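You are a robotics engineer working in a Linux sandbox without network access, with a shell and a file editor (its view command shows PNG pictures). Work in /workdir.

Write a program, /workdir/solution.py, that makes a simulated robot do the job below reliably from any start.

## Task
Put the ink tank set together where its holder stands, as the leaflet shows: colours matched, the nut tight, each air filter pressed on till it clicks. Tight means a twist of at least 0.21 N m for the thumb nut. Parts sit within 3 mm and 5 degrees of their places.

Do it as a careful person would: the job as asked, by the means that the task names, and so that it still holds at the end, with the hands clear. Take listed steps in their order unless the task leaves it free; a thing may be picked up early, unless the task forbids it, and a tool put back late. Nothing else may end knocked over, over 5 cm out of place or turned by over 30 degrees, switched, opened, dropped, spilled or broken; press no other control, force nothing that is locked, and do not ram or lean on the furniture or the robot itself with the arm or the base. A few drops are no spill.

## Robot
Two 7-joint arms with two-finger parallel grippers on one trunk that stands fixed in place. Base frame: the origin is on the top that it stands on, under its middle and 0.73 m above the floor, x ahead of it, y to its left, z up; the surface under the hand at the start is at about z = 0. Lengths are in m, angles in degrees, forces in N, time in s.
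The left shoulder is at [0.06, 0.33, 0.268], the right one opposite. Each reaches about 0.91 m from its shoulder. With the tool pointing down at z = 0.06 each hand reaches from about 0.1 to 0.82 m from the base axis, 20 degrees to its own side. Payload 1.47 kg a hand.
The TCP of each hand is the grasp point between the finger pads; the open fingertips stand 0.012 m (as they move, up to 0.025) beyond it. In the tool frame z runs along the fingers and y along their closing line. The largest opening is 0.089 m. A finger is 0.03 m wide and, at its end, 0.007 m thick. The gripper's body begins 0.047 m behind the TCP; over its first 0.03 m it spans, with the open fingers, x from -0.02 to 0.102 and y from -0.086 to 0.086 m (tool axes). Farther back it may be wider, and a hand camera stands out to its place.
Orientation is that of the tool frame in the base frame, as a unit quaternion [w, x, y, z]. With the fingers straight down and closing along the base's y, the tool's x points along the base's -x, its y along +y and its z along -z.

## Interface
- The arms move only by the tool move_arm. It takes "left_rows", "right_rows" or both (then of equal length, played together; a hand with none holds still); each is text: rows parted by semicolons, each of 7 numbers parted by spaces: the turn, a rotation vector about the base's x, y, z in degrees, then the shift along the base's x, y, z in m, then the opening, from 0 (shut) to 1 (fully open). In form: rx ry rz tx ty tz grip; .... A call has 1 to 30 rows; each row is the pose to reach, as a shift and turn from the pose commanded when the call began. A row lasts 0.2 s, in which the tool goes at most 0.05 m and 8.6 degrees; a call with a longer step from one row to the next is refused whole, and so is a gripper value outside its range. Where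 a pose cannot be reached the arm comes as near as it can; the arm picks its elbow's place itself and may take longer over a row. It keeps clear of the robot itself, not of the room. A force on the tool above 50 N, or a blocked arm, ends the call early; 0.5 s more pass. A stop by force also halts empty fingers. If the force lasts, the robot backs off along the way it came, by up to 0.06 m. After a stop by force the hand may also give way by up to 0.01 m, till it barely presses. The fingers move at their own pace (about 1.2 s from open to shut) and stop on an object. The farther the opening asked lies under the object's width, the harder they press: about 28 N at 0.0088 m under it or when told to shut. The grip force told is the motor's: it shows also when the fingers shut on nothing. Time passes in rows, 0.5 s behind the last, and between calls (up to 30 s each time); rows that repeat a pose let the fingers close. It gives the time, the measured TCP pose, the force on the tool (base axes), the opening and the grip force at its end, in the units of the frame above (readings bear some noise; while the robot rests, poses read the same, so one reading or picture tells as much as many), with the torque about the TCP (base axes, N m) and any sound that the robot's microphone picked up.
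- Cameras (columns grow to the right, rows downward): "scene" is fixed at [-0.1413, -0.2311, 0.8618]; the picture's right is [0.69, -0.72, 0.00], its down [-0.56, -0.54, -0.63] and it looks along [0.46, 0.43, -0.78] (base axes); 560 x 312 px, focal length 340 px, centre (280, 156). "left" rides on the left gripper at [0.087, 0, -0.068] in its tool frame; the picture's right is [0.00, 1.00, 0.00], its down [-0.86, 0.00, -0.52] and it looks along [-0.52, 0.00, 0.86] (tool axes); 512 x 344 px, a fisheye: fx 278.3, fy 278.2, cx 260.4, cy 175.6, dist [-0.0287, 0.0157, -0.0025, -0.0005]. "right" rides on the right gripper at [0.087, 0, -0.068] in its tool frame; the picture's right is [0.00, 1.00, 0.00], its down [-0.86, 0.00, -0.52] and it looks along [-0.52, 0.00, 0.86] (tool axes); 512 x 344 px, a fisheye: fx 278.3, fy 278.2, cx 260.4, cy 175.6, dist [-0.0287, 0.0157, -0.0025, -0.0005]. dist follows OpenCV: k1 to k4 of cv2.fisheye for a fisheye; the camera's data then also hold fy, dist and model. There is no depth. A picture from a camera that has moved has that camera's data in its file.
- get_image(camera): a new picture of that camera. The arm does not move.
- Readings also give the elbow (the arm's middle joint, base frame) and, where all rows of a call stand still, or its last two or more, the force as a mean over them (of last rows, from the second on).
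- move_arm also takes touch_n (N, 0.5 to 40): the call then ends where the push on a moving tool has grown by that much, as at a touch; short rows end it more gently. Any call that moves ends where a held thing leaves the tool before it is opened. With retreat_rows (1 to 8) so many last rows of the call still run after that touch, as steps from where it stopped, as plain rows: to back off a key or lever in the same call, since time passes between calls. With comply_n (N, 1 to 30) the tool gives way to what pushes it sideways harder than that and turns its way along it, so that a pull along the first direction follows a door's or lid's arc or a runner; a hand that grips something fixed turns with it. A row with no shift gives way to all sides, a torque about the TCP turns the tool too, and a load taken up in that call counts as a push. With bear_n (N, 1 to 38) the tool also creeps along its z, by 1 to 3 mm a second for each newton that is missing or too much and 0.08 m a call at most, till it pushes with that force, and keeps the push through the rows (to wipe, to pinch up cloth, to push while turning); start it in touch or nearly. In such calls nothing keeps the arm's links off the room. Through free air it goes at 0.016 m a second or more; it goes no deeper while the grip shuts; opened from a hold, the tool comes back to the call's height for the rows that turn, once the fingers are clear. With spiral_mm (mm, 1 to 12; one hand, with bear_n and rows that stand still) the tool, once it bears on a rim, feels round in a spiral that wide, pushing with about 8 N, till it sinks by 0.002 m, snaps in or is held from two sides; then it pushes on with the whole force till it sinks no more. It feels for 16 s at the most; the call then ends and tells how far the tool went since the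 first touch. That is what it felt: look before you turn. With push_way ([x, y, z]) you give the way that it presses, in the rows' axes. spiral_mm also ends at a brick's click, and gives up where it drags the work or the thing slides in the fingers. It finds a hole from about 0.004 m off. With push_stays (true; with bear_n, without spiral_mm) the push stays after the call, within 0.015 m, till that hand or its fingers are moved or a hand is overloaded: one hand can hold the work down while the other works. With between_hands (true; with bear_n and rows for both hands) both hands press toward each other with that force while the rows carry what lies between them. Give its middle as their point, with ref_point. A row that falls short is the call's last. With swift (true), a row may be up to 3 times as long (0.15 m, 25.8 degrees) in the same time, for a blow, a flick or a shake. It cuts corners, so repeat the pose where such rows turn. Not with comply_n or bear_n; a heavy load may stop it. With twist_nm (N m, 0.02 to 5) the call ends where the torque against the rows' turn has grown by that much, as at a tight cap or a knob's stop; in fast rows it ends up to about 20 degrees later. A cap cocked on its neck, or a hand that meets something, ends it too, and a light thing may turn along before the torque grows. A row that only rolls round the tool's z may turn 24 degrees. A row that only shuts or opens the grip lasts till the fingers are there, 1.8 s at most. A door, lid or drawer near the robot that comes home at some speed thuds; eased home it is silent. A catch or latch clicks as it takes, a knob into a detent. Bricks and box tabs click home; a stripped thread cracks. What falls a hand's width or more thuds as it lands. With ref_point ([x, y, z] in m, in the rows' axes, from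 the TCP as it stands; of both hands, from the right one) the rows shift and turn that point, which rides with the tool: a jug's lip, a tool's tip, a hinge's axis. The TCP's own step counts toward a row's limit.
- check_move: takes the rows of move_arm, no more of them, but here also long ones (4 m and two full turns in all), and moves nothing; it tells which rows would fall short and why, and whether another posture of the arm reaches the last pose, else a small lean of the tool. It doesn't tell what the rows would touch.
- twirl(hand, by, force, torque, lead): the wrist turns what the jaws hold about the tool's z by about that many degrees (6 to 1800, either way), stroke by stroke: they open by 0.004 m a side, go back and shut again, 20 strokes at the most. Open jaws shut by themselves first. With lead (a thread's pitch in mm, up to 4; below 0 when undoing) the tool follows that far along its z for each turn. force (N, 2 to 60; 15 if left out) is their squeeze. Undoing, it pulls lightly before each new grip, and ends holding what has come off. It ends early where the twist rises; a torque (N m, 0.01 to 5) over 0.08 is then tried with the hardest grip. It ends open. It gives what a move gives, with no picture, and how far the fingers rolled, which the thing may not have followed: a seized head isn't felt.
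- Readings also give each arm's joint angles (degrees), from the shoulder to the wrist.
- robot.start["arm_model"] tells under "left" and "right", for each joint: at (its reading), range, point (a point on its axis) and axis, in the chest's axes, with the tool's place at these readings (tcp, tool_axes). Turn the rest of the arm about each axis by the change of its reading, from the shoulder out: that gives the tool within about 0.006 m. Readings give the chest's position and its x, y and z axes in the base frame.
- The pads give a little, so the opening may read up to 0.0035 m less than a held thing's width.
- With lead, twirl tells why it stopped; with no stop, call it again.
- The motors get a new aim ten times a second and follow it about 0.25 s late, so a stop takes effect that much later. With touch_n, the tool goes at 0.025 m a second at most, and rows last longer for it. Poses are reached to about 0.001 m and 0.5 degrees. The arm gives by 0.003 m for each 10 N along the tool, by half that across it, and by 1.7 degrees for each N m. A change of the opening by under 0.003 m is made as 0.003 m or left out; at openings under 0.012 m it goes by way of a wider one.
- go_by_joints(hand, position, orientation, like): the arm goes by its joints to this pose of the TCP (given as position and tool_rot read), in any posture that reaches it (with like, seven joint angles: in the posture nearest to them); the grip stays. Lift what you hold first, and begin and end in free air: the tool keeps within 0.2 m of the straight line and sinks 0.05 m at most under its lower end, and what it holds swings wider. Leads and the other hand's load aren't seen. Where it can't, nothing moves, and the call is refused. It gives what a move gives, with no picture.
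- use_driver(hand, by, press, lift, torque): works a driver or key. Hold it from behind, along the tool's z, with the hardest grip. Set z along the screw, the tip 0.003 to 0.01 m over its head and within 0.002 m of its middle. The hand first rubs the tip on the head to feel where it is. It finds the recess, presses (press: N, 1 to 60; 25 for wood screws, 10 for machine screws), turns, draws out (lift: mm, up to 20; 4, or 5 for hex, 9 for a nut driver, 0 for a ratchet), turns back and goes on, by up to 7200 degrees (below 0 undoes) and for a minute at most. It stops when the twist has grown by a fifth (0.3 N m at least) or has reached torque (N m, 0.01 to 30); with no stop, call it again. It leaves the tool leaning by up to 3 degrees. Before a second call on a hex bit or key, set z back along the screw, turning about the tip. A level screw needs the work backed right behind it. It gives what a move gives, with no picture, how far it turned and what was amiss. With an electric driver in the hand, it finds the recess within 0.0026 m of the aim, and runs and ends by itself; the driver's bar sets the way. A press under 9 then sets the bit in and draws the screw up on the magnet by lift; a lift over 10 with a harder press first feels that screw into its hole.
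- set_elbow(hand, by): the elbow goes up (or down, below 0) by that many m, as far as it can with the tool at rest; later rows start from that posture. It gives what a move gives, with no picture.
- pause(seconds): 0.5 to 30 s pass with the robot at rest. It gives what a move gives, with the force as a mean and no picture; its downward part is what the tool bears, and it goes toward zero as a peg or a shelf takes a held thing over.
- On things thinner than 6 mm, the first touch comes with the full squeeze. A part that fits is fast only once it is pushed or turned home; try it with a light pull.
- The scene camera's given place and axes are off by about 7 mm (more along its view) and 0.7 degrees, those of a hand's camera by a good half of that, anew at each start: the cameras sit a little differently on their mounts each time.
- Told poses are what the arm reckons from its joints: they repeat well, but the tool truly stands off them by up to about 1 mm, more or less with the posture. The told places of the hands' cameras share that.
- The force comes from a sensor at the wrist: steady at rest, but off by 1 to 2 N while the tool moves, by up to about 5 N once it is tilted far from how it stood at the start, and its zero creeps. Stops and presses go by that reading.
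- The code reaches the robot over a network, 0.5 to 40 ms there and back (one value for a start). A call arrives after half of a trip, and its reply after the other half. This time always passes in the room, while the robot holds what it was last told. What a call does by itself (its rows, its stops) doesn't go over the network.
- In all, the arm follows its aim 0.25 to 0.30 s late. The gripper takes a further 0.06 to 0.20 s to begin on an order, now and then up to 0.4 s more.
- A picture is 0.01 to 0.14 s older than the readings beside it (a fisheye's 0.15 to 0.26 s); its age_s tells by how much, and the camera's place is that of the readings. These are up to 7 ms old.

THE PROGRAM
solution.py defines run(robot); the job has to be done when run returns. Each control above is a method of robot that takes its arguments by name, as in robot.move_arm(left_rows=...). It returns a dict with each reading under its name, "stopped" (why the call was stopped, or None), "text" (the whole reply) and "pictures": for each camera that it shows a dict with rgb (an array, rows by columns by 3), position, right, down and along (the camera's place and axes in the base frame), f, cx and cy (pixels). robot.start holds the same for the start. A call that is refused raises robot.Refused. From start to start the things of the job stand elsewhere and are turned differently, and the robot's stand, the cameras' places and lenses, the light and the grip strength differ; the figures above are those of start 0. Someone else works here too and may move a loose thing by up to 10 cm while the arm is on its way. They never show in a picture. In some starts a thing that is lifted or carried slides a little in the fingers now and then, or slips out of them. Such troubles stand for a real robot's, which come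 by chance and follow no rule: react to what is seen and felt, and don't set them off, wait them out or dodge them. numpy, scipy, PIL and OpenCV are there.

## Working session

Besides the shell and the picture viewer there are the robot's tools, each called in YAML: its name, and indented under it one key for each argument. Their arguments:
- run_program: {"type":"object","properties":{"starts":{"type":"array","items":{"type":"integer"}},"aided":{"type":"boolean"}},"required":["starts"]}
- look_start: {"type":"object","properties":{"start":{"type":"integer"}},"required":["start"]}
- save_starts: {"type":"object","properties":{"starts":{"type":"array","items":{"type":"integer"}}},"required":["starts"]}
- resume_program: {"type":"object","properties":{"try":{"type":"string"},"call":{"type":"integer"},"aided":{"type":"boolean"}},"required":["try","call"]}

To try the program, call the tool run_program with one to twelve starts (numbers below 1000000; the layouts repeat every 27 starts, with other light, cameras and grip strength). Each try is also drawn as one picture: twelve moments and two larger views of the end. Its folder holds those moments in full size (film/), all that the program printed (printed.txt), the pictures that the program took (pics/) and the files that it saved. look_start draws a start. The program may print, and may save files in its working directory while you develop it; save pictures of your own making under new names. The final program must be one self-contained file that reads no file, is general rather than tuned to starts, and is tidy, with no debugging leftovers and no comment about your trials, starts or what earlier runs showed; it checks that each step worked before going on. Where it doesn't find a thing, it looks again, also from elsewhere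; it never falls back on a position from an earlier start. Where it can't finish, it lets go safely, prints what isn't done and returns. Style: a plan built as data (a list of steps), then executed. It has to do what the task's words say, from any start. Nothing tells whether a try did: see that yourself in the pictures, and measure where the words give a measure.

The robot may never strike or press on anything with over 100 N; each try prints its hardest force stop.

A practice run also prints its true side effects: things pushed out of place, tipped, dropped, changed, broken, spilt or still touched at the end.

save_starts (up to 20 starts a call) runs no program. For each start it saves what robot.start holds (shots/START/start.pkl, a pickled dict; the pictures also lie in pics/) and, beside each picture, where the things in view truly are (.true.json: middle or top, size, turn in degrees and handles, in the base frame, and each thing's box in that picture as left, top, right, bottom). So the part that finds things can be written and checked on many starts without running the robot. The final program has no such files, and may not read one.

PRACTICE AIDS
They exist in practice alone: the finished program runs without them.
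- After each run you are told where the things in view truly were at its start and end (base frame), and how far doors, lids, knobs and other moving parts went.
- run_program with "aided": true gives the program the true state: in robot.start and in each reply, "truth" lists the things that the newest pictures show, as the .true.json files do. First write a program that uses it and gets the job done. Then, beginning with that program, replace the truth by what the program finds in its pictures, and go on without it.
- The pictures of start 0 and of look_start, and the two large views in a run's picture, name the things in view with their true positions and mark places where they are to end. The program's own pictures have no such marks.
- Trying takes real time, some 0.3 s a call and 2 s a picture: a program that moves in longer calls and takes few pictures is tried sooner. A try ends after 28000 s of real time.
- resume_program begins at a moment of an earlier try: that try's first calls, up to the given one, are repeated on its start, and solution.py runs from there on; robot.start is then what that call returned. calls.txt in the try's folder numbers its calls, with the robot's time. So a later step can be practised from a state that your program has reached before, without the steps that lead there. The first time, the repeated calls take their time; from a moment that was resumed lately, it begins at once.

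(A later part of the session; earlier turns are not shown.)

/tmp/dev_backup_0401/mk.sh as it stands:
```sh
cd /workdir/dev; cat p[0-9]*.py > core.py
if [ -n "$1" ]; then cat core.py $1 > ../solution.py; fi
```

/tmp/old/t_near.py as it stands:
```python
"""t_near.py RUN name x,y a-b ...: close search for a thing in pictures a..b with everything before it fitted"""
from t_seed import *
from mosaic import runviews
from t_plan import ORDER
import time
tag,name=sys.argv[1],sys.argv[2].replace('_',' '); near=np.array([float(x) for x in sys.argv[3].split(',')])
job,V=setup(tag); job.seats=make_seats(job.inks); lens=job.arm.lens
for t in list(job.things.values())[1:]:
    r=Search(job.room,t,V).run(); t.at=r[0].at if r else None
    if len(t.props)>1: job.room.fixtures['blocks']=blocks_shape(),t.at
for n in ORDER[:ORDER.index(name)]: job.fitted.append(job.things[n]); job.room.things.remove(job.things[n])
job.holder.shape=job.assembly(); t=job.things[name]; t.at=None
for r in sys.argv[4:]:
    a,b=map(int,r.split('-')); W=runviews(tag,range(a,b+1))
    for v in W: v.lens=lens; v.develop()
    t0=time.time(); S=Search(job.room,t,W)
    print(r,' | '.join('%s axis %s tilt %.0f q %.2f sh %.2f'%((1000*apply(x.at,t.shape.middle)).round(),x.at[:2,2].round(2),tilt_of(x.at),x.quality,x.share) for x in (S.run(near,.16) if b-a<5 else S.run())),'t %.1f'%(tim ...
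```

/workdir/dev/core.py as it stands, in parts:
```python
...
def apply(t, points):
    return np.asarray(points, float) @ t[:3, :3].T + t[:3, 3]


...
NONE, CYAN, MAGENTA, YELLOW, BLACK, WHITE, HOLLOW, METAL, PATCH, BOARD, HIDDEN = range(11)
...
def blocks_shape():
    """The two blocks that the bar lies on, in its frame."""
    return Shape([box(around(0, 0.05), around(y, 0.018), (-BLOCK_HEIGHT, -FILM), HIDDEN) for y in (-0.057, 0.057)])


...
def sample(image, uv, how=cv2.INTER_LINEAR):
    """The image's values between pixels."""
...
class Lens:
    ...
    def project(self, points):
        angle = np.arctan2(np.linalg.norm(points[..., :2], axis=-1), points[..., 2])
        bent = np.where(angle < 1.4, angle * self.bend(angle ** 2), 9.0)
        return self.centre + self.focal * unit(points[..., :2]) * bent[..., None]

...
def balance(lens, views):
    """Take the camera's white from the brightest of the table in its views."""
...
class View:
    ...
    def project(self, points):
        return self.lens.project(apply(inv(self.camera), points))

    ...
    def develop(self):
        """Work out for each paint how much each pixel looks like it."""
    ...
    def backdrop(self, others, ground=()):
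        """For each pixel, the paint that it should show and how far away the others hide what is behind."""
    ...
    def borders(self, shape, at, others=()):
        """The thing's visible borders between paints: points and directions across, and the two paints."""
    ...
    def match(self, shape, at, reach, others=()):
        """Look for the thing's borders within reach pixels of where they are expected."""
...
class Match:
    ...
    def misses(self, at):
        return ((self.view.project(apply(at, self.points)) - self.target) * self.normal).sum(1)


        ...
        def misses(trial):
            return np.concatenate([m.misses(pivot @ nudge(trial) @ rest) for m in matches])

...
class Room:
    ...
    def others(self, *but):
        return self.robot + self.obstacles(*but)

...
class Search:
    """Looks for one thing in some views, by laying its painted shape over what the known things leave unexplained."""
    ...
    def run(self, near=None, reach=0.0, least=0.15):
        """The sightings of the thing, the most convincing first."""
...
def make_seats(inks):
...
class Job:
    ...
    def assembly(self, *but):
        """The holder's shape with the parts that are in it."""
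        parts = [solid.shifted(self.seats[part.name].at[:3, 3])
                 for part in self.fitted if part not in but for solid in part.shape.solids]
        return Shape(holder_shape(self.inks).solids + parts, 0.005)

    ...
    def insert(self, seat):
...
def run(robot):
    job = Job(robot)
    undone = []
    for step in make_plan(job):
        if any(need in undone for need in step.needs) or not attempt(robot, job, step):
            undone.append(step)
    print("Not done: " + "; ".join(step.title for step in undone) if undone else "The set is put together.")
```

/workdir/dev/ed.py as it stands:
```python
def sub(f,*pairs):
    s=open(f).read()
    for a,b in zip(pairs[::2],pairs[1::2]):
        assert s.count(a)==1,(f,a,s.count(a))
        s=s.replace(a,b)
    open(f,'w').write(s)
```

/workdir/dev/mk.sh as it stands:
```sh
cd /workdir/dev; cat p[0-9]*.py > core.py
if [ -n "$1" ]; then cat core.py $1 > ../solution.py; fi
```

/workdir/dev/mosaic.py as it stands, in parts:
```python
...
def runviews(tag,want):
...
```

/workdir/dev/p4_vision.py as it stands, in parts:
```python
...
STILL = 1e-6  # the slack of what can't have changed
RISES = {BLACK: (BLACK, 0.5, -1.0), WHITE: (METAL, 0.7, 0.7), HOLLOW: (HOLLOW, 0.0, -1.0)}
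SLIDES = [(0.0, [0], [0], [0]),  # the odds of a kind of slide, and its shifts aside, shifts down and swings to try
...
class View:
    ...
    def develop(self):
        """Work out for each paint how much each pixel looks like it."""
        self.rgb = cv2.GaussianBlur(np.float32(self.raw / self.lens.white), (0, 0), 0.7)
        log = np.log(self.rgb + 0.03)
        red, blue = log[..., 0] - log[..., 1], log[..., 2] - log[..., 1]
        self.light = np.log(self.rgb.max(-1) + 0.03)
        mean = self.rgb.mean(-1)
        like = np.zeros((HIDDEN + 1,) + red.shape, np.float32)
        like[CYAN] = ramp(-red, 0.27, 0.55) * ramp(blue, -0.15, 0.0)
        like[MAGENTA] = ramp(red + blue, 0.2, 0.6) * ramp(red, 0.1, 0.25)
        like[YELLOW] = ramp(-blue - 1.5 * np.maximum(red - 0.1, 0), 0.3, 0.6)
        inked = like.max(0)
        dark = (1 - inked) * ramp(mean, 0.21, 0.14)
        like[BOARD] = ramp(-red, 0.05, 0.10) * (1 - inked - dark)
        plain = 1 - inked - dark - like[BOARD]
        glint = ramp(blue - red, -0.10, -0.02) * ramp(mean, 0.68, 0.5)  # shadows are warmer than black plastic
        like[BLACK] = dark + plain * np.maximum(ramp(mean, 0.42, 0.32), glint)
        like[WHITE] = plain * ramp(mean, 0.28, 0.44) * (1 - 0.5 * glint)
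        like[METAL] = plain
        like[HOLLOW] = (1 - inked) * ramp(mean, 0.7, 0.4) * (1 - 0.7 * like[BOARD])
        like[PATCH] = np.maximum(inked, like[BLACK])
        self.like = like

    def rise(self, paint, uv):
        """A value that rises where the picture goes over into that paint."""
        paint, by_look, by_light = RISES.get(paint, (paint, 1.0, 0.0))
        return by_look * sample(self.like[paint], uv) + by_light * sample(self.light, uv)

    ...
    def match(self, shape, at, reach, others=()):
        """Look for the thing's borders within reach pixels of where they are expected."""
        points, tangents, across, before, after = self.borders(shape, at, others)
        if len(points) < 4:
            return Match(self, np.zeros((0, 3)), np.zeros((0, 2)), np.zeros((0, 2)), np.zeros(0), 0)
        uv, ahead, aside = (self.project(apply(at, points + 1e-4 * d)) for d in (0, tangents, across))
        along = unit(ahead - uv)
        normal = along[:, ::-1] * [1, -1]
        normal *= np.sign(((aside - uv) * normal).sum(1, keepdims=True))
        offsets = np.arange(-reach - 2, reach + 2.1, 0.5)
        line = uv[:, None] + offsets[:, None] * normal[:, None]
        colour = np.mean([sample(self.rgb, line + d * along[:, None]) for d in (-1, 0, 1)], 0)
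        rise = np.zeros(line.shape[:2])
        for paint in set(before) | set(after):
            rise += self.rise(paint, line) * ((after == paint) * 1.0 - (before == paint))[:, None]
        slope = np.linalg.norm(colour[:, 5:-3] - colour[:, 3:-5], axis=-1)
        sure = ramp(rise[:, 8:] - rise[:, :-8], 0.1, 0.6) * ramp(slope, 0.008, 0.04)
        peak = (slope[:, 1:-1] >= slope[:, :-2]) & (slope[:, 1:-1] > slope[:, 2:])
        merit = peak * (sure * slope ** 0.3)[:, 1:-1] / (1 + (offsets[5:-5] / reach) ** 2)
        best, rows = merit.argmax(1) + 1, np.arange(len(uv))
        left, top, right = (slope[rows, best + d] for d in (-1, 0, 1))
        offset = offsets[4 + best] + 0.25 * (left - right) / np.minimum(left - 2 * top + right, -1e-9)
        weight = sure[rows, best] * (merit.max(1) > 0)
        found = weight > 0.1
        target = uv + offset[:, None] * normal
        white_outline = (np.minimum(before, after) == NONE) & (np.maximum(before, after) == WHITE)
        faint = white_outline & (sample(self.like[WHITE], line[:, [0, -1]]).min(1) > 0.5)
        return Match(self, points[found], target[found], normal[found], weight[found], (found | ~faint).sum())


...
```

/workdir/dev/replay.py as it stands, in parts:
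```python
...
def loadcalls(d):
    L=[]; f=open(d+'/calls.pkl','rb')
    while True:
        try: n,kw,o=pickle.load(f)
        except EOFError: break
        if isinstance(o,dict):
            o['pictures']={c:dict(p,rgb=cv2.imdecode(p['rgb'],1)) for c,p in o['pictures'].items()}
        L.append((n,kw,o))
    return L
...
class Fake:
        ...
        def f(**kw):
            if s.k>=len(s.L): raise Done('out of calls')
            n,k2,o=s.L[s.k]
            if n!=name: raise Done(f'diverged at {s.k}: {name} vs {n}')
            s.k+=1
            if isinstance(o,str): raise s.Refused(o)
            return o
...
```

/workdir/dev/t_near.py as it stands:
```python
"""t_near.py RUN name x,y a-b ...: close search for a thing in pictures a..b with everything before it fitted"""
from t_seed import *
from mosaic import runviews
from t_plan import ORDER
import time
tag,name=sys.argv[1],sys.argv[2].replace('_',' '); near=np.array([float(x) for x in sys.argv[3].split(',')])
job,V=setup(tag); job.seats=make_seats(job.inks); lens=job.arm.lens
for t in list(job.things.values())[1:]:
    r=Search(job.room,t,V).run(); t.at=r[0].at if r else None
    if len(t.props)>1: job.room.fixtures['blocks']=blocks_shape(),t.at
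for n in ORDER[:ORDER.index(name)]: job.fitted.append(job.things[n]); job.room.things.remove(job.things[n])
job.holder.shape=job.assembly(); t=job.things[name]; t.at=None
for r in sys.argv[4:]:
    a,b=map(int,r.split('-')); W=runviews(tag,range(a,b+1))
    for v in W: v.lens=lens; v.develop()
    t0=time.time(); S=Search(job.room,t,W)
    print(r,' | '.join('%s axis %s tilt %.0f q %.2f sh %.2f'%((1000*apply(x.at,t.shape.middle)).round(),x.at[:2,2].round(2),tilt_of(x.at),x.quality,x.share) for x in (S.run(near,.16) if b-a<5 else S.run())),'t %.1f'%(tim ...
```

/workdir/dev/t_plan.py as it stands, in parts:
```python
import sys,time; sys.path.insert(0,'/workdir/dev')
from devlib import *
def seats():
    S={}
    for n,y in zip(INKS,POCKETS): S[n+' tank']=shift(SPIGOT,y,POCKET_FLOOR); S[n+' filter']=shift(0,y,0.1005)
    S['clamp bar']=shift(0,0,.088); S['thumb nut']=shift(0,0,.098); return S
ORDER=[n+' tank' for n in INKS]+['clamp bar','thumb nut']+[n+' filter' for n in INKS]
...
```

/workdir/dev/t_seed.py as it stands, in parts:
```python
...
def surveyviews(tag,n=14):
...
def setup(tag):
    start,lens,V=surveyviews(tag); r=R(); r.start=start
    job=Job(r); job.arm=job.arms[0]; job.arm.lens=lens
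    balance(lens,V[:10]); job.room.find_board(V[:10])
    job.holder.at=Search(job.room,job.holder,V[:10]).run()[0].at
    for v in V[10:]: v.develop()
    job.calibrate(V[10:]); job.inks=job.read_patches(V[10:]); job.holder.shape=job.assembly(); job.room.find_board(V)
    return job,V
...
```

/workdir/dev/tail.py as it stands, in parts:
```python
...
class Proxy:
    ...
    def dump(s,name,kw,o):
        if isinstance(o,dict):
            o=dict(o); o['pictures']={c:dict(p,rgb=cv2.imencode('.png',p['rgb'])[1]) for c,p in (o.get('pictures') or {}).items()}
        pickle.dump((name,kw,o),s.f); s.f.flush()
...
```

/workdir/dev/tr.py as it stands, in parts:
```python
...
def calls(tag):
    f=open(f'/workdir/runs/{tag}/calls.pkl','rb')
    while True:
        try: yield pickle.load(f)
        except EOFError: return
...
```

```bash
cd /workdir/dev; export OMP_NUM_THREADS=1; cat > /tmp/q.py <<'E'
import sys; sys.path.insert(0,'/workdir/dev')
from t_seed import *
from mosaic import runviews
from t_plan import ORDER
tag='023_start118'; name='thumb nut'
job,V=setup(tag); job.seats=make_seats(job.inks); lens=job.arm.lens
for t in list(job.things.values())[1:]:
    r=Search(job.room,t,V).run(); t.at=r[0].at if r else None
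for n in ORDER[:ORDER.index(name)]: job.fitted.append(job.things[n]); job.room.things.remove(job.things[n])
job.holder.shape=job.assembly(); t=job.things[name]; t.at=None
W=runviews(tag,range(184,187))
for v in W: v.lens=lens; v.develop()
S=Search(job.room,t,W); s=S.run(np.array([.33,.188]),.16)[0]
print(s.at.round(4), lens.white)
np.set_printoptions(linewidth=200,precision=2,suppress=True)
ims=[]
for r in (165,178,181,184,197):
  W=runviews(tag,range(r,r+3))
  for v in W:
    v.lens=lens; v.develop()
    m=v.match(t.shape,s.at,2,S.others)
    ms=np.abs(m.misses(s.at))
    pts,tan,acr,b,a=v.borders(t.shape,s.at,S.others)
    if len(pts)==0: continue
    sg=np.where(b==BLACK,1,-1)[:,None]
    o=(np.minimum(a,b)==0)
    ins=sample(v.rgb,v.project(apply(s.at,pts-sg*acr*.002)))[o]; out=sample(v.rgb,v.project(apply(s.at,pts+sg*acr*.002)))[o]
    print(r,m.expected,len(m.weight),(ms<1).sum(),'w',m.weight.mean().round(2),'in',np.median(ins,0),'out',np.median(out,0), 'outline',o.sum())
E
python3 /tmp/q.py; sed -n 1,56p p3_parts.py
```

```text
[[-0.4201 -0.      0.9075  0.3153]
 [ 0.9075 -0.      0.4201  0.182 ]
 [ 0.      1.      0.      0.0238]
 [ 0.      0.      0.      1.    ]] [227.5371 215.4767 195.7745]
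165 79 34 23 w 0.74 in [0.12 0.11 0.1 ] out [0.15 0.16 0.16] outline 79
165 78 24 13 w 0.62 in [0.13 0.13 0.13] out [0.13 0.15 0.15] outline 78
165 79 36 25 w 0.78 in [0.1  0.09 0.09] out [0.11 0.12 0.12] outline 79
178 79 25 18 w 0.64 in [0.13 0.13 0.12] out [0.12 0.13 0.13] outline 79
178 78 9 6 w 0.18 in [0.15 0.14 0.15] out [0.14 0.15 0.15] outline 78
178 77 40 35 w 0.81 in [0.13 0.12 0.11] out [0.15 0.16 0.17] outline 77
181 80 38 26 w 0.74 in [0.12 0.12 0.11] out [0.14 0.16 0.16] outline 80
181 78 20 10 w 0.46 in [0.14 0.13 0.13] out [0.14 0.15 0.15] outline 78
181 79 30 24 w 0.69 in [0.13 0.12 0.12] out [0.13 0.15 0.15] outline 79
184 78 52 38 w 0.8 in [0.1 0.1 0.1] out [0.17 0.17 0.18] outline 78
184 76 8 6 w 0.25 in [0.15 0.15 0.15] out [0.15 0.16 0.16] outline 76
184 78 39 37 w 0.8 in [0.11 0.1  0.09] out [0.14 0.16 0.16] outline 78
197 80 38 24 w 0.71 in [0.11 0.11 0.1 ] out [0.14 0.15 0.15] outline 80
197 76 16 12 w 0.23 in [0.13 0.13 0.13] out [0.13 0.15 0.15] outline 76
197 77 42 25 w 0.75 in [0.1 0.1 0.1] out [0.13 0.14 0.14] outline 77


# ---------------------------------------------------------------- the set's parts

BOARD_TOP = 0.009
POCKETS = (0.078, 0.036, -0.036, -0.078)  # along the holder, from its stud
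POCKET_FLOOR, HOLDER_TOP, STUD_TOP = 0.008, 0.036, 0.1105
SPIGOT = 0.010  # ahead of a tank's middle
LID_TOP, COLLAR_TOP, NIPPLE_TOP = 0.080, 0.091, 0.100
BAR_THICK, BLOCK_HEIGHT, FILTER_HEIGHT = 0.010, 0.012, 0.021
PITCH = 0.001
NUT_TORQUE, NUT_TEST = 0.3, 0.25  # what the nut is tightened with, and what it then has to stand


def holder_shape(inks=(PATCH,) * 4):
    """Its origin is under the stud; x points from the coloured patches to the back."""
    solids = [box((-0.023, 0.043), around(0, 0.2062), (POCKET_FLOOR, HOLDER_TOP), WHITE),
              box((-0.0416, 0.046), around(0, 0.212), (0, POCKET_FLOOR), METAL),
              rod(0, 0, 0.007, (HOLDER_TOP, STUD_TOP), HIDDEN)]
    for y in POCKETS:
        solids.append(box(around(SPIGOT, 0.0513), around(y, 0.0353), around(HOLDER_TOP, FILM), HOLLOW))
    for y, ink in zip(POCKETS, inks):
        solids.append(box(around(-0.033, 0.0117), around(y, 0.0277), around(POCKET_FLOOR, FILM), ink))
        solids.append(box(around(-0.023, FILM), around(y, 0.0279), (0.0143, 0.0299), ink))
    return Shape(solids, 0.005)


def tank_shape(ink):
    xs, ys = around(0, 0.0493), around(0, 0.0332)
    return Shape([box(xs, ys, (0, 0.0648), ink), box(xs, ys, (0.0648, LID_TOP), WHITE),
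                  rod(-SPIGOT, 0, 0.014, (LID_TOP, COLLAR_TOP), WHITE),
                  rod(-SPIGOT, 0, 0.007, (COLLAR_TOP, NIPPLE_TOP), WHITE),
                  box((0.0042, 0.0199), around(0, 0.0237), around(LID_TOP, FILM), ink),
                  box(around(xs[0], FILM), around(0, 0.0265), (0.0297, 0.0620), WHITE)])


def bar_shape():
    """Its polished sides mirror what is round it, so only the top face is painted."""
    top = around(BAR_THICK, 2 * FILM)
    return Shape([box(around(0, 0.0279), around(0, 0.1937), (0, BAR_THICK - FILM), NONE),
                  box(around(0, 0.028), around(0, 0.1938), around(BAR_THICK, FILM), METAL),
                  rod(0, 0, 0.0075, top, HOLLOW)] + [rod(0, y, 0.016, top, HOLLOW) for y in POCKETS])


def blocks_shape():
    """The two blocks that the bar lies on, in its frame."""
    return Shape([box(around(0, 0.05), around(y, 0.018), (-BLOCK_HEIGHT, -FILM), HIDDEN) for y in (-0.057, 0.057)])


def nut_shape():
    return Shape([rod(0, 0, 0.0296, (0.0148, 0.027), BLACK), rod(0, 0, 0.0159, (0, 0.0148), BLACK)], 0.002)


def filter_shape(ink):
    return Shape([rod(0, 0, 0.0204, (0, 0.0164), ink), rod(0, 0, 0.0129, (0.0164, 0.0181), WHITE),
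                  rod(0, 0, 0.0038, (0.0181, FILTER_HEIGHT), WHITE)], 0.002)
```

```bash
cd /workdir/dev; export OMP_NUM_THREADS=1; cat > /tmp/q2.py <<'E'
import sys; sys.path.insert(0,'/workdir/dev')
from t_seed import *
from mosaic import runviews
tag='023_start118'
start,lens,V=surveyviews(tag); balance(lens,V[:10])
ims=[]
c=np.array([.328,.188,.024])
for v in runviews(tag,[165,166,167,184,185,186]):
    v.lens=lens; v.develop()
    u,w=np.int32(v.project(c))
    log=np.log(v.rgb+.03)
    row=[]
    for im in (v.rgb*3, np.dstack([(log[...,0]-log[...,2])*2+.6]*3), np.dstack([(log[...,0]-log[...,1])*4+.6]*3), np.dstack([v.like[BLACK]]*3)):
        im=np.pad(im,((60,60),(60,60),(0,0)))
        row.append(cv2.resize(np.uint8(np.clip(im[w+10:w+110,u+10:u+110],0,1)*255),(160,160)))
    ims.append(np.vstack(row))
cv2.imwrite('/tmp/a.png',np.hstack(ims)[...,::-1])
E
python3 /tmp/q2.py
```

```text
(no output)
```

View /tmp/a.png

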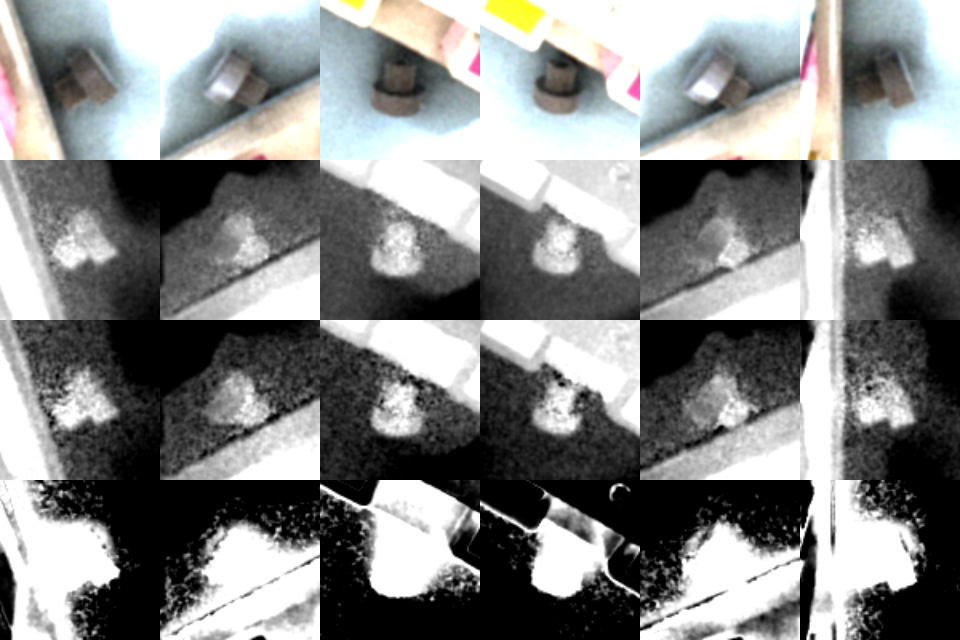

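```bash
cd /workdir/dev; export OMP_NUM_THREADS=1; cat > /tmp/q3.py <<'E'
import sys,glob,os,pickle; sys.path.insert(0,'/workdir/dev')
from t_seed import *
np.set_printoptions(linewidth=200,precision=2,suppress=True)
tags=[os.path.basename(p) for p in sorted(glob.glob('/workdir/runs/02[123]_start*')) if os.path.isdir(p) and os.path.exists(p+'/calls.pkl')]
for tag in tags[int(sys.argv[1])::2]:
  try:
    job,V=setup(tag)
    for t in list(job.things.values())[1:]:
        r=Search(job.room,t,V).run(); t.at=r[0].at if r else None
        if len(t.props)>1: job.room.fixtures['blocks']=blocks_shape(),t.at
    pickle.dump((job.arm.lens.error,job.arm.lens.white,{n:t.at for n,t in job.things.items()}),open('/tmp/sv_%s.pkl'%tag,'wb'))
    K,B=[],[]
    for v in V:
        paint,_=v.backdrop(job.room.others(),[job.room.board])
        log=np.log(v.rgb+.03); f=np.dstack([v.rgb.mean(-1),log[...,0]-log[...,1],log[...,0]-log[...,2]])
        K.append(f[cv2.erode(np.uint8(paint==BLACK),np.ones((5,5)))>0]); B.append(f[cv2.erode(np.uint8(paint==BOARD),np.ones((7,7)))>0])
    K,B=np.vstack(K),np.vstack(B); K2=K[(K[:,0]<.21)]; B2=B[B[:,0]<.21]
    print(tag[-8:],'K mean',np.percentile(K[:,0],[10,50,90]),'red',np.percentile(K2[:,1],[3,10,50,90]),'| B dark %.3f'%(len(B2)/len(B)),'red',np.percentile(B2[:,1],[10,50,90]) if len(B2) else '',flush=True)
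  except Exception as e: print(tag,repr(e))
E
(python3 /tmp/q3.py 0 > /tmp/o0 &  python3 /tmp/q3.py 1 > /tmp/o1; wait); cat /tmp/o0 /tmp/o1
```

```text
start106 K mean [0.06 0.13 0.22] red [-0.22 -0.19 -0.05  0.06] | B dark 0.013 red [-0.13 -0.11 -0.08]
_start83 K mean [0.07 0.13 0.31] red [-0.15 -0.08  0.07  0.16] | B dark 0.010 red [-0.13 -0.1  -0.07]
_start88 K mean [0.07 0.17 0.33] red [-0.24 -0.19 -0.03  0.06] | B dark 0.038 red [-0.17 -0.12 -0.07]
_start94 K mean [0.08 0.15 0.24] red [-0.24 -0.21 -0.1   0.06] | B dark 0.011 red [-0.14 -0.11 -0.06]
_start96 K mean [0.06 0.15 0.32] red [-0.23 -0.22 -0.14 -0.01] | B dark 0.018 red [-0.18 -0.15 -0.11]
start100 K mean [0.06 0.14 0.24] red [-0.21 -0.18 -0.06  0.07] | B dark 0.011 red [-0.13 -0.1  -0.06]
start113 K mean [0.1  0.2  0.35] red [-0.1  -0.02  0.03  0.07] | B dark 0.013 red [-0.14 -0.12 -0.09]
start110 K mean [0.1  0.15 0.36] red [-0.09 -0.04  0.08  0.15] | B dark 0.005 red [-0.12 -0.1  -0.07]
start114 K mean [0.07 0.17 0.26] red [-0.24 -0.21  0.01  0.08] | B dark 0.009 red [-0.14 -0.12 -0.1 ]
start118 K mean [0.07 0.16 0.25] red [-0.22 -0.2  -0.09  0.07] | B dark 0.010 red [-0.13 -0.1  -0.07]
start121 K mean [0.07 0.13 0.24] red [-0.24 -0.22 -0.11  0.08] | B dark 0.016 red [-0.13 -0.11 -0.07]
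start129 K mean [0.09 0.17 0.37] red [-0.23 -0.21 -0.16 -0.05] | B dark 0.002 red [-0.15 -0.13 -0.1 ]
_start81 K mean [0.11 0.14 0.33] red [-0.13 -0.04  0.04  0.08] | B dark 0.013 red [-0.16 -0.14 -0.11]
_start87 K mean [0.07 0.16 0.26] red [-0.23 -0.19  0.04  0.1 ] | B dark 0.015 red [-0.15 -0.11 -0.07]
_start89 K mean [0.07 0.13 0.32] red [-0.55 -0.29 -0.17  0.02] | B dark 0.004 red [-0.15 -0.12 -0.08]
_start95 K mean [0.09 0.21 0.38] red [-0.22 -0.18  0.03  0.14] | B dark 0.005 red [-0.14 -0.11 -0.07]
_start97 K mean [0.12 0.15 0.49] red [-0.03  0.02  0.07  0.12] | B dark 0.008 red [-0.12 -0.1  -0.07]
start108 K mean [0.12 0.15 0.34] red [-0.11 -0.03  0.04  0.08] | B dark 0.007 red [-0.15 -0.13 -0.1 ]
start109 K mean [0.06 0.13 0.31] red [-0.26 -0.23 -0.18 -0.01] | B dark 0.012 red [-0.14 -0.11 -0.09]
start111 K mean [0.06 0.13 0.28] red [-0.23 -0.21 -0.11  0.04] | B dark 0.014 red [-0.14 -0.11 -0.07]
start117 K mean [0.07 0.16 0.26] red [-0.19 -0.17 -0.04  0.07] | B dark 0.010 red [-0.14 -0.1  -0.05]
start120 K mean [0.06 0.15 0.31] red [-0.25 -0.22 -0.07  0.07] | B dark 0.024 red [-0.17 -0.12 -0.07]
start128 K mean [0.08 0.14 0.32] red [-0.2  -0.18 -0.1   0.06] | B dark 0.009 red [-0.12 -0.09 -0.06]
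```

```bash
cd /workdir/dev; export OMP_NUM_THREADS=1; mkdir -p /tmp/keep1; cp p*.py /tmp/keep1/; cat > /tmp/e.py <<'E'
import sys; sys.path.insert(0,'/workdir/dev')
from ed import sub
sub('p4_vision.py',
"RISES = {BLACK: (BLACK, 0.5, -1.0), WHITE: (METAL, 0.7, 0.7), HOLLOW: (HOLLOW, 0.0, -1.0)}",
"RISES = {BLACK: (BLACK, 0.5, -1.0, 1.0), WHITE: (METAL, 0.7, 0.7, 0.0), HOLLOW: (HOLLOW, 0.0, -1.0, 0.0)}",
"        mean = self.rgb.mean(-1)\n",
"        mean = self.rgb.mean(-1)\n        self.warmth = 3 * np.clip(red, -0.12, 0.03)  # in deep shade, only this tells black plastic from the board\n",
"""        paint, by_look, by_light = RISES.get(paint, (paint, 1.0, 0.0))
        return by_look * sample(self.like[paint], uv) + by_light * sample(self.light, uv)""",
"""        paint, *weights = RISES.get(paint, (paint, 1.0, 0.0, 0.0))
        return sum(w * sample(image, uv) for w, image in zip(weights, (self.like[paint], self.light, self.warmth)) if w)""",
"        slope = np.linalg.norm(colour[:, 5:-3] - colour[:, 3:-5], axis=-1)\n",
"        slope = np.linalg.norm(colour[:, 5:-3] - colour[:, 3:-5], axis=-1)\n        slope *= np.clip(0.3 / colour.mean((1, 2)), 1, 2)[:, None]\n")
E
python3 /tmp/e.py; sh mk.sh; python3 t_near.py 023_start118 thumb_nut 0.33,0.188 165-167 178-180 181-183 184-186 197-199 210-212 168-177
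```

```text
165-167 [321. 187.  18.] axis [0.83 0.28] tilt 61 q 1.00 sh 0.31 | [315. 182.  29.] axis [0.08 0.3 ] tilt 18 q 0.96 sh 0.27 t 4.4
178-180 [320. 192.  22.] axis [0.7  0.52] tilt 61 q 0.99 sh 0.16 t 2.0
181-183 [329. 190.  18.] axis [-0. -0.] tilt 0 q 0.98 sh 0.23 t 4.1
184-186 [328. 187.  24.] axis [0.9  0.44] tilt 90 q 0.99 sh 0.37 t 2.5
197-199 [299. 118.  22.] axis [ 0.   -0.27] tilt 164 q 0.90 sh 0.34 | [330. 190.  21.] axis [ 0.01 -0.32] tilt 18 q 0.98 sh 0.28 | [312. 215.  27.] axis [ 0.08 -0.95] tilt 72 q 0.88 sh 0.17 t 6.1
210-212 [329. 188.  23.] axis [0.92 0.38] tilt 94 q 0.99 sh 0.40 t 2.4
168-177 [315. 207.  22.] axis [ 0.54 -0.84] tilt 89 q 0.98 sh 0.40 | [323. 198.  21.] axis [-0.17 -0.2 ] tilt 15 q 1.00 sh 0.38 t 18.5
```

```bash
cd /workdir/dev; export OMP_NUM_THREADS=1; cp /tmp/keep1/p*.py .; sh mk.sh; sed -e 's/^for r in sys.argv\[4:\]:/lens.white=lens.white\/float(os.environ["G"])\nfor r in sys.argv[4:]:/' -e 's/^import time/import time,os/' t_near.py > t_near2.py; for g in 1.7 2.4; do G=$g python3 t_near2.py 023_start118 thumb_nut 0.33,0.188 165-167 178-180 181-183 184-186 197-199 210-212 168-177 > /tmp/o$g & done; wait; cat /tmp/o1.7 /tmp/o2.4
```

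```text
165-167 [321. 187.  19.] axis [0.84 0.25] tilt 61 q 0.97 sh 0.30 t 1.7
178-180 [330. 194.  23.] axis [ 0.02 -0.49] tilt 30 q 0.92 sh 0.27 t 2.1
181-183 [327. 187.  24.] axis [0.89 0.45] tilt 90 q 0.97 sh 0.28 t 1.9
184-186 [329. 187.  22.] axis [0. 0.] tilt 0 q 0.89 sh 0.31 t 1.5
197-199 [328. 188.  25.] axis [0.92 0.39] tilt 95 q 0.95 sh 0.37 t 2.1
210-212 [328. 188.  24.] axis [0.91 0.42] tilt 90 q 0.95 sh 0.35 t 1.6
168-177 [325. 187.  18.] axis [-0.54  0.76] tilt 69 q 0.97 sh 0.31 t 6.2
165-167 [321. 187.  18.] axis [0.83 0.27] tilt 61 q 0.85 sh 0.34 t 1.4
178-180 [329. 188.  25.] axis [0.92 0.36] tilt 97 q 0.81 sh 0.36 t 2.2
181-183 [321. 188.  22.] axis [0.86 0.15] tilt 61 q 0.83 sh 0.25 t 1.8
184-186 [328. 188.  25.] axis [0.92 0.32] tilt 102 q 0.78 sh 0.42 t 2.0
197-199 [322. 187.  22.] axis [0.84 0.23] tilt 61 q 0.83 sh 0.29 t 1.7
210-212 [328. 188.  24.] axis [0.91 0.42] tilt 90 q 0.82 sh 0.34 t 1.5
168-177 [321. 191.  21.] axis [0.91 0.2 ] tilt 69 q 0.90 sh 0.37 t 6.4
```

```bash
cd /workdir/dev; sed -n 230,510p p9_job.py
```

```text
            raise arm.give_up(f"something is in the way of the {thing.name}")
        arm.creep(shift(z=-DROP - 0.002) @ tool, 4.0)
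        arm.release()
        arm.rise()

    def drag(self, thing):
        """Draw a part that no hand can grip a little way into the open."""
        choice = choose_drag(self.bodies, thing)
        if choice is None:
            raise Trouble(f"no hand gets at the {thing.name}")
        k, tool, way = choice
        self.employ(self.arms[k])
        arm = self.arm
        arm.travel(tool)
        arm.set_grip(0.0)
        arm.go(backed(tool, 0.03))
        if arm.creep(shift(z=-0.003) @ tool, 4.0) > 0.013:
            raise arm.give_up(f"the hand met something on its way to the {thing.name}", thing)
        arm.rows(np.outer(np.arange(1, 31) / 30, [0, 0, 0, *way]), bear_n=5)
        arm.rise()

    def free(self, thing):
        """Make room for a grip on a cornered part: put a neighbour aside, or else draw the part into the open."""
        points = thing.shape.outline(thing.at)
        nearness = {other: overlap(points, other.shape, other.at) for other in self.room.things[1:]
                    if other is not thing and other.at is not None}
        for other in sorted(nearness, key=nearness.get, reverse=True):
            choice = nearness[other] > -0.03 and self.locate(other, 1) and choose_move(self.bodies, other, None)
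            if choice:
                k, move = choice
                self.employ(self.arms[k])
                self.take(other, move)
                self.put_down(move.up, *other.ups)
                return
        self.drag(thing)

    def lower(self, seat, twin):
        """Let the part in the hand down onto its seat; tell whether it got there."""
        arm = self.arm

        def over(height):
            return shift(z=height) @ self.holder.at @ twin @ inv(arm.held)

        def spare():
            return arm.tool[2, 3] - over(seat.rest)[2, 3]

        if arm.creep(over(seat.rim + 0.012)) > 0.003:
            return False
        self.follow_holder(seat)
        arm.go(over(seat.rim + 0.005))
        arm.step(np.zeros(3))
        tare, slack = arm.force, min(0.006, (seat.rim - seat.rest) / 2)
        for reach_mm in 2, 4, None:
            arm.creep(shift(z=-spare() - 0.004) @ arm.tool)
            if abs(spare()) > slack:
                arm.look()  # it may only have slid in the fingers
            if abs(spare()) < slack:
                return True
            if reach_mm and spare() > 0:
                arm.feel_for_hole(reach_mm, tare)
        return False

    def insert(self, seat):
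        arm, thing = self.arm, self.arm.load
        twins = thing.twins(seat.at)

        def merits():
            return arm.body.appraise(self.holder.at @ twins @ inv(arm.held), arm.width, self.room.obstacles())

        best = merits().argmax()
        arm.travel(self.holder.at @ twins[best] @ inv(arm.held))
        arm.heard = ""
        for _ in range(2):
            self.follow_holder(seat)
            if not np.isfinite(merits()[best]):
                raise Trouble(f"the {thing.name} can't be fitted as it is held")
            if self.lower(seat, twins[best]) or "snap" in arm.heard:
                break
            arm.rise()
        else:
            raise Trouble(f"the {thing.name} doesn't go on", self.holder)
        arm.release()
        thing.at = shift(z=seat.rest) @ self.seat_of(thing)
        if "snap" in arm.heard:
            self.clicked.append(thing)
        arm.go(shift(z=0.05) @ arm.tool)
        if self.seen_height(thing, [self.follow_holder(seat)], seat.rest, 0.0) is None:
            raise Trouble(f"the {thing.name} doesn't look seated")

    def come_over(self, thing, width, tips):
        """Bring the fingers, that far open, over a fitted round part; tell the pose with their tips at that height."""
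        seat = self.seats[thing.name]
        held = shift(z=finger_reach(width) + tips) @ pose(turn(X, 180))
        twins = thing.twins(seat.at)
        others = [(self.assembly(thing), self.holder.at), *self.room.obstacles(self.holder)]
        for arm in sorted(self.arms, key=lambda a: a is not self.arm):
            merit = arm.body.appraise(self.holder.at @ twins @ inv(held), width, others)
            if np.isfinite(merit).any():
                break
        else:
            raise Trouble(f"no hand gets at the {thing.name}")
        self.employ(arm)
        place = twins[merit.argmax()] @ inv(held)
        tool = self.holder.at @ place
        if gap(arm.tool, tool)[1] < 20 and math.dist(arm.tool[:2, 3], tool[:2, 3]) < 0.015:
            arm.go(shift(z=0.04) @ tool)
        else:
            arm.travel(tool)
        self.follow_holder(seat)
        return self.holder.at @ place

    def recover(self):
        """Get the hand free and up, find what is astray, and put down what the hand still holds."""
        arm = self.arm
        if arm:
            if not arm.load and arm.grip == 0:
                arm.release()
            arm.rise()
        while self.astray:
            thing = self.astray.pop()
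            if thing in self.room.things:
                self.locate(thing, 3 if thing is self.holder else 1)
        if arm and arm.load:
            self.put_down(*arm.load.ups)
        self.troubled = False

    # ---- the steps

    def survey(self):
        """Find the board, the holder, the inks that it asks for and the loose parts."""
        self.seats, self.holder.shape = None, holder_shape()
        self.employ(self.arms[0])
        views = self.sweep()
        balance(self.arm.lens, views)
        sightings = self.room.find_board(views) and Search(self.room, self.holder, views).run(least=0.0)
        if not sightings:
            raise Trouble("the holder isn't found")
        self.holder.at = sightings[0].at
        close = self.circle(self.holder.middle, 4)
        self.calibrate(close)
        self.inks = self.read_patches(close)
        self.holder.shape = self.assembly()
        self.room.find_board(views + close)
        for thing in list(self.things.values())[1:]:
            thing.at, sightings = None, Search(self.room, thing, views + close).run()
            if sightings and sightings[0].rank > thing.plain:
                thing.at = sightings[0].at
            elif not any(self.confirm(thing, sighting.at) for sighting in sightings[:3]):
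                self.locate(thing, 1)
            if len(thing.props) > 1 and thing.at is not None and thing.at[2, 3] > BOARD_TOP + BLOCK_HEIGHT / 2:
                self.room.fixtures["blocks"] = blocks_shape(), thing.at
        self.seats = make_seats(self.inks)

    def fit(self, name):
        """Bring a part to its seat, by way of a free spot where it can't be taken as it has to go in."""
        thing, seat = self.things[name], self.seats[name]
        for detours in range(5):
            if not self.locate(thing):
                raise Hopeless(f"the {name} isn't found")
            if self.sits(thing):
                break
            choice = choose_move(self.bodies, thing, self.seat_of(thing), detours)
            if choice is None:
                self.free(thing)
                continue
            k, move = choice
            self.employ(self.arms[k])
            self.take(thing, move)
            if move.up is None:
                self.insert(seat)
                break
            self.put_down(move.up, *thing.ups)
        else:
            raise Trouble(f"the {name} can't be taken as it has to go in")
        self.room.things.remove(thing)
        self.fitted.append(thing)
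        self.holder.shape = self.assembly()
        for other in self.room.things:
            other.doubts = 0

    def tighten(self, name):
        """Run the nut down till it takes the torque, and try that it holds; where it binds on the way, back it off."""
        nut, seat = self.things[name], self.seats[name]
        width = nut.holds[0].width
        height = np.clip(nut.at[2, 3] - self.seat_of(nut)[2, 3], 0, seat.rest)
        for backing in (), (-1,), (-2,):
            home, arm = self.come_over(nut, width, 0.014)[:3, 3], self.arm
            arm.set_grip(width + 2 * GAP)
            for turns in *backing, *[2] * 6:
                if arm.creep(tool_down(home + height * Z, heading(arm.tool[:3, 0]))) > 0.003:
                    raise Trouble("the hand met something on its way to the nut", self.holder)
                height = max(0.0, height - PITCH * arm.twirl(turns))
                nut.at = shift(z=height) @ self.seat_of(nut)
                if turns > 0 and arm.stopped and arm.resists_twist(NUT_TEST):
                    break
            else:
                raise Trouble("the nut doesn't get tight")
            arm.go(shift(z=0.05) @ arm.tool)
            if height < 0.001 or self.seen_height(nut, [self.follow_holder(seat)], 0.0, 0.004) == 0:
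                return
        raise Trouble("the nut binds before it is down")

    def click(self, name):
        """Press a filter home with the shut fingertips."""
        thing = self.things[name]
        if thing in self.clicked:
            return
        top = self.come_over(thing, 0.0, FILTER_HEIGHT)
        arm = self.arm
        arm.set_grip(0.0)
        arm.go(shift(z=0.01) @ top)
        arm.heard = ""
        if not 0.001 < arm.creep(shift(z=-0.004) @ top, 3.0) < 0.011:
            raise Trouble(f"the {name} isn't felt where it should be", self.holder)
        if "snap" not in arm.heard and not arm.press_till_click():
            raise Trouble(f"the {name} doesn't click")
        self.clicked.append(thing)

    def review(self):
        """Look at the finished set from all round."""
        holder = self.holder
        views = self.circle(holder.middle, 3, 0.27)
        holder.at = levelled(refine(holder.shape, holder.at, views, STANDING, self.room.others(holder))[0])
        for part in self.fitted:
            if self.seen_height(part, views, 0.0) is None:
                raise Trouble(f"the {part.name} doesn't look seated")

    def withdraw(self):
        if self.arm:
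            self.arm.travel(self.arm.body.parking)


# ---------------------------------------------------------------- the plan

@dataclass(eq=False)
class Step:
    title: str
    action: callable
    arguments: tuple = ()
    needs: tuple = ()  # the steps that have to have worked before it
    tries: int = TRIES


def make_plan(job):
    survey = Step("find the holder and the parts", job.survey, tries=3)
    tanks = [Step(f"put the {ink} tank into its pocket", job.fit, (f"{ink} tank",), (survey,)) for ink in INKS]
    bar = Step("lay the clamp bar over the tanks", job.fit, ("clamp bar",), tuple(tanks))
    nut = Step("put the thumb nut on the stud", job.fit, ("thumb nut",), (bar,))
    tight = Step("tighten the thumb nut", job.tighten, ("thumb nut",), (nut,), 3)
    plan = [survey, *tanks, bar, nut, tight]
    for ink in INKS:
        on = Step(f"put the {ink} filter on its tank", job.fit, (f"{ink} filter",), (nut,))
        plan += [on, Step(f"press the {ink} filter till it clicks", job.click, (f"{ink} filter",), (on,), 4)]
    return plan + [Step("check the finished set", job.review, (), tuple(plan), 2),
                   Step("take the hands clear", job.withdraw, tries=4)]


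def attempt(robot, job, step):
    """Try a step till it has worked; tell whether it has."""
    for _ in range(step.tries):
        try:
            if job.troubled:
                job.recover()
            step.action(*step.arguments)
            return True
        except (Trouble, robot.Refused) as trouble:
            print(f"{step.title}: {trouble}")
            job.troubled = True
            job.astray += [thing for thing in getattr(trouble, "astray", ()) if thing not in job.astray]
            if isinstance(trouble, Hopeless):
                break
    return False


def run(robot):
    job = Job(robot)
    undone = []
    for step in make_plan(job):
        if any(need in undone for need in step.needs) or not attempt(robot, job, step):
            undone.append(step)
    print("Not done: " + "; ".join(step.title for step in undone) if undone else "The set is put together.")
```

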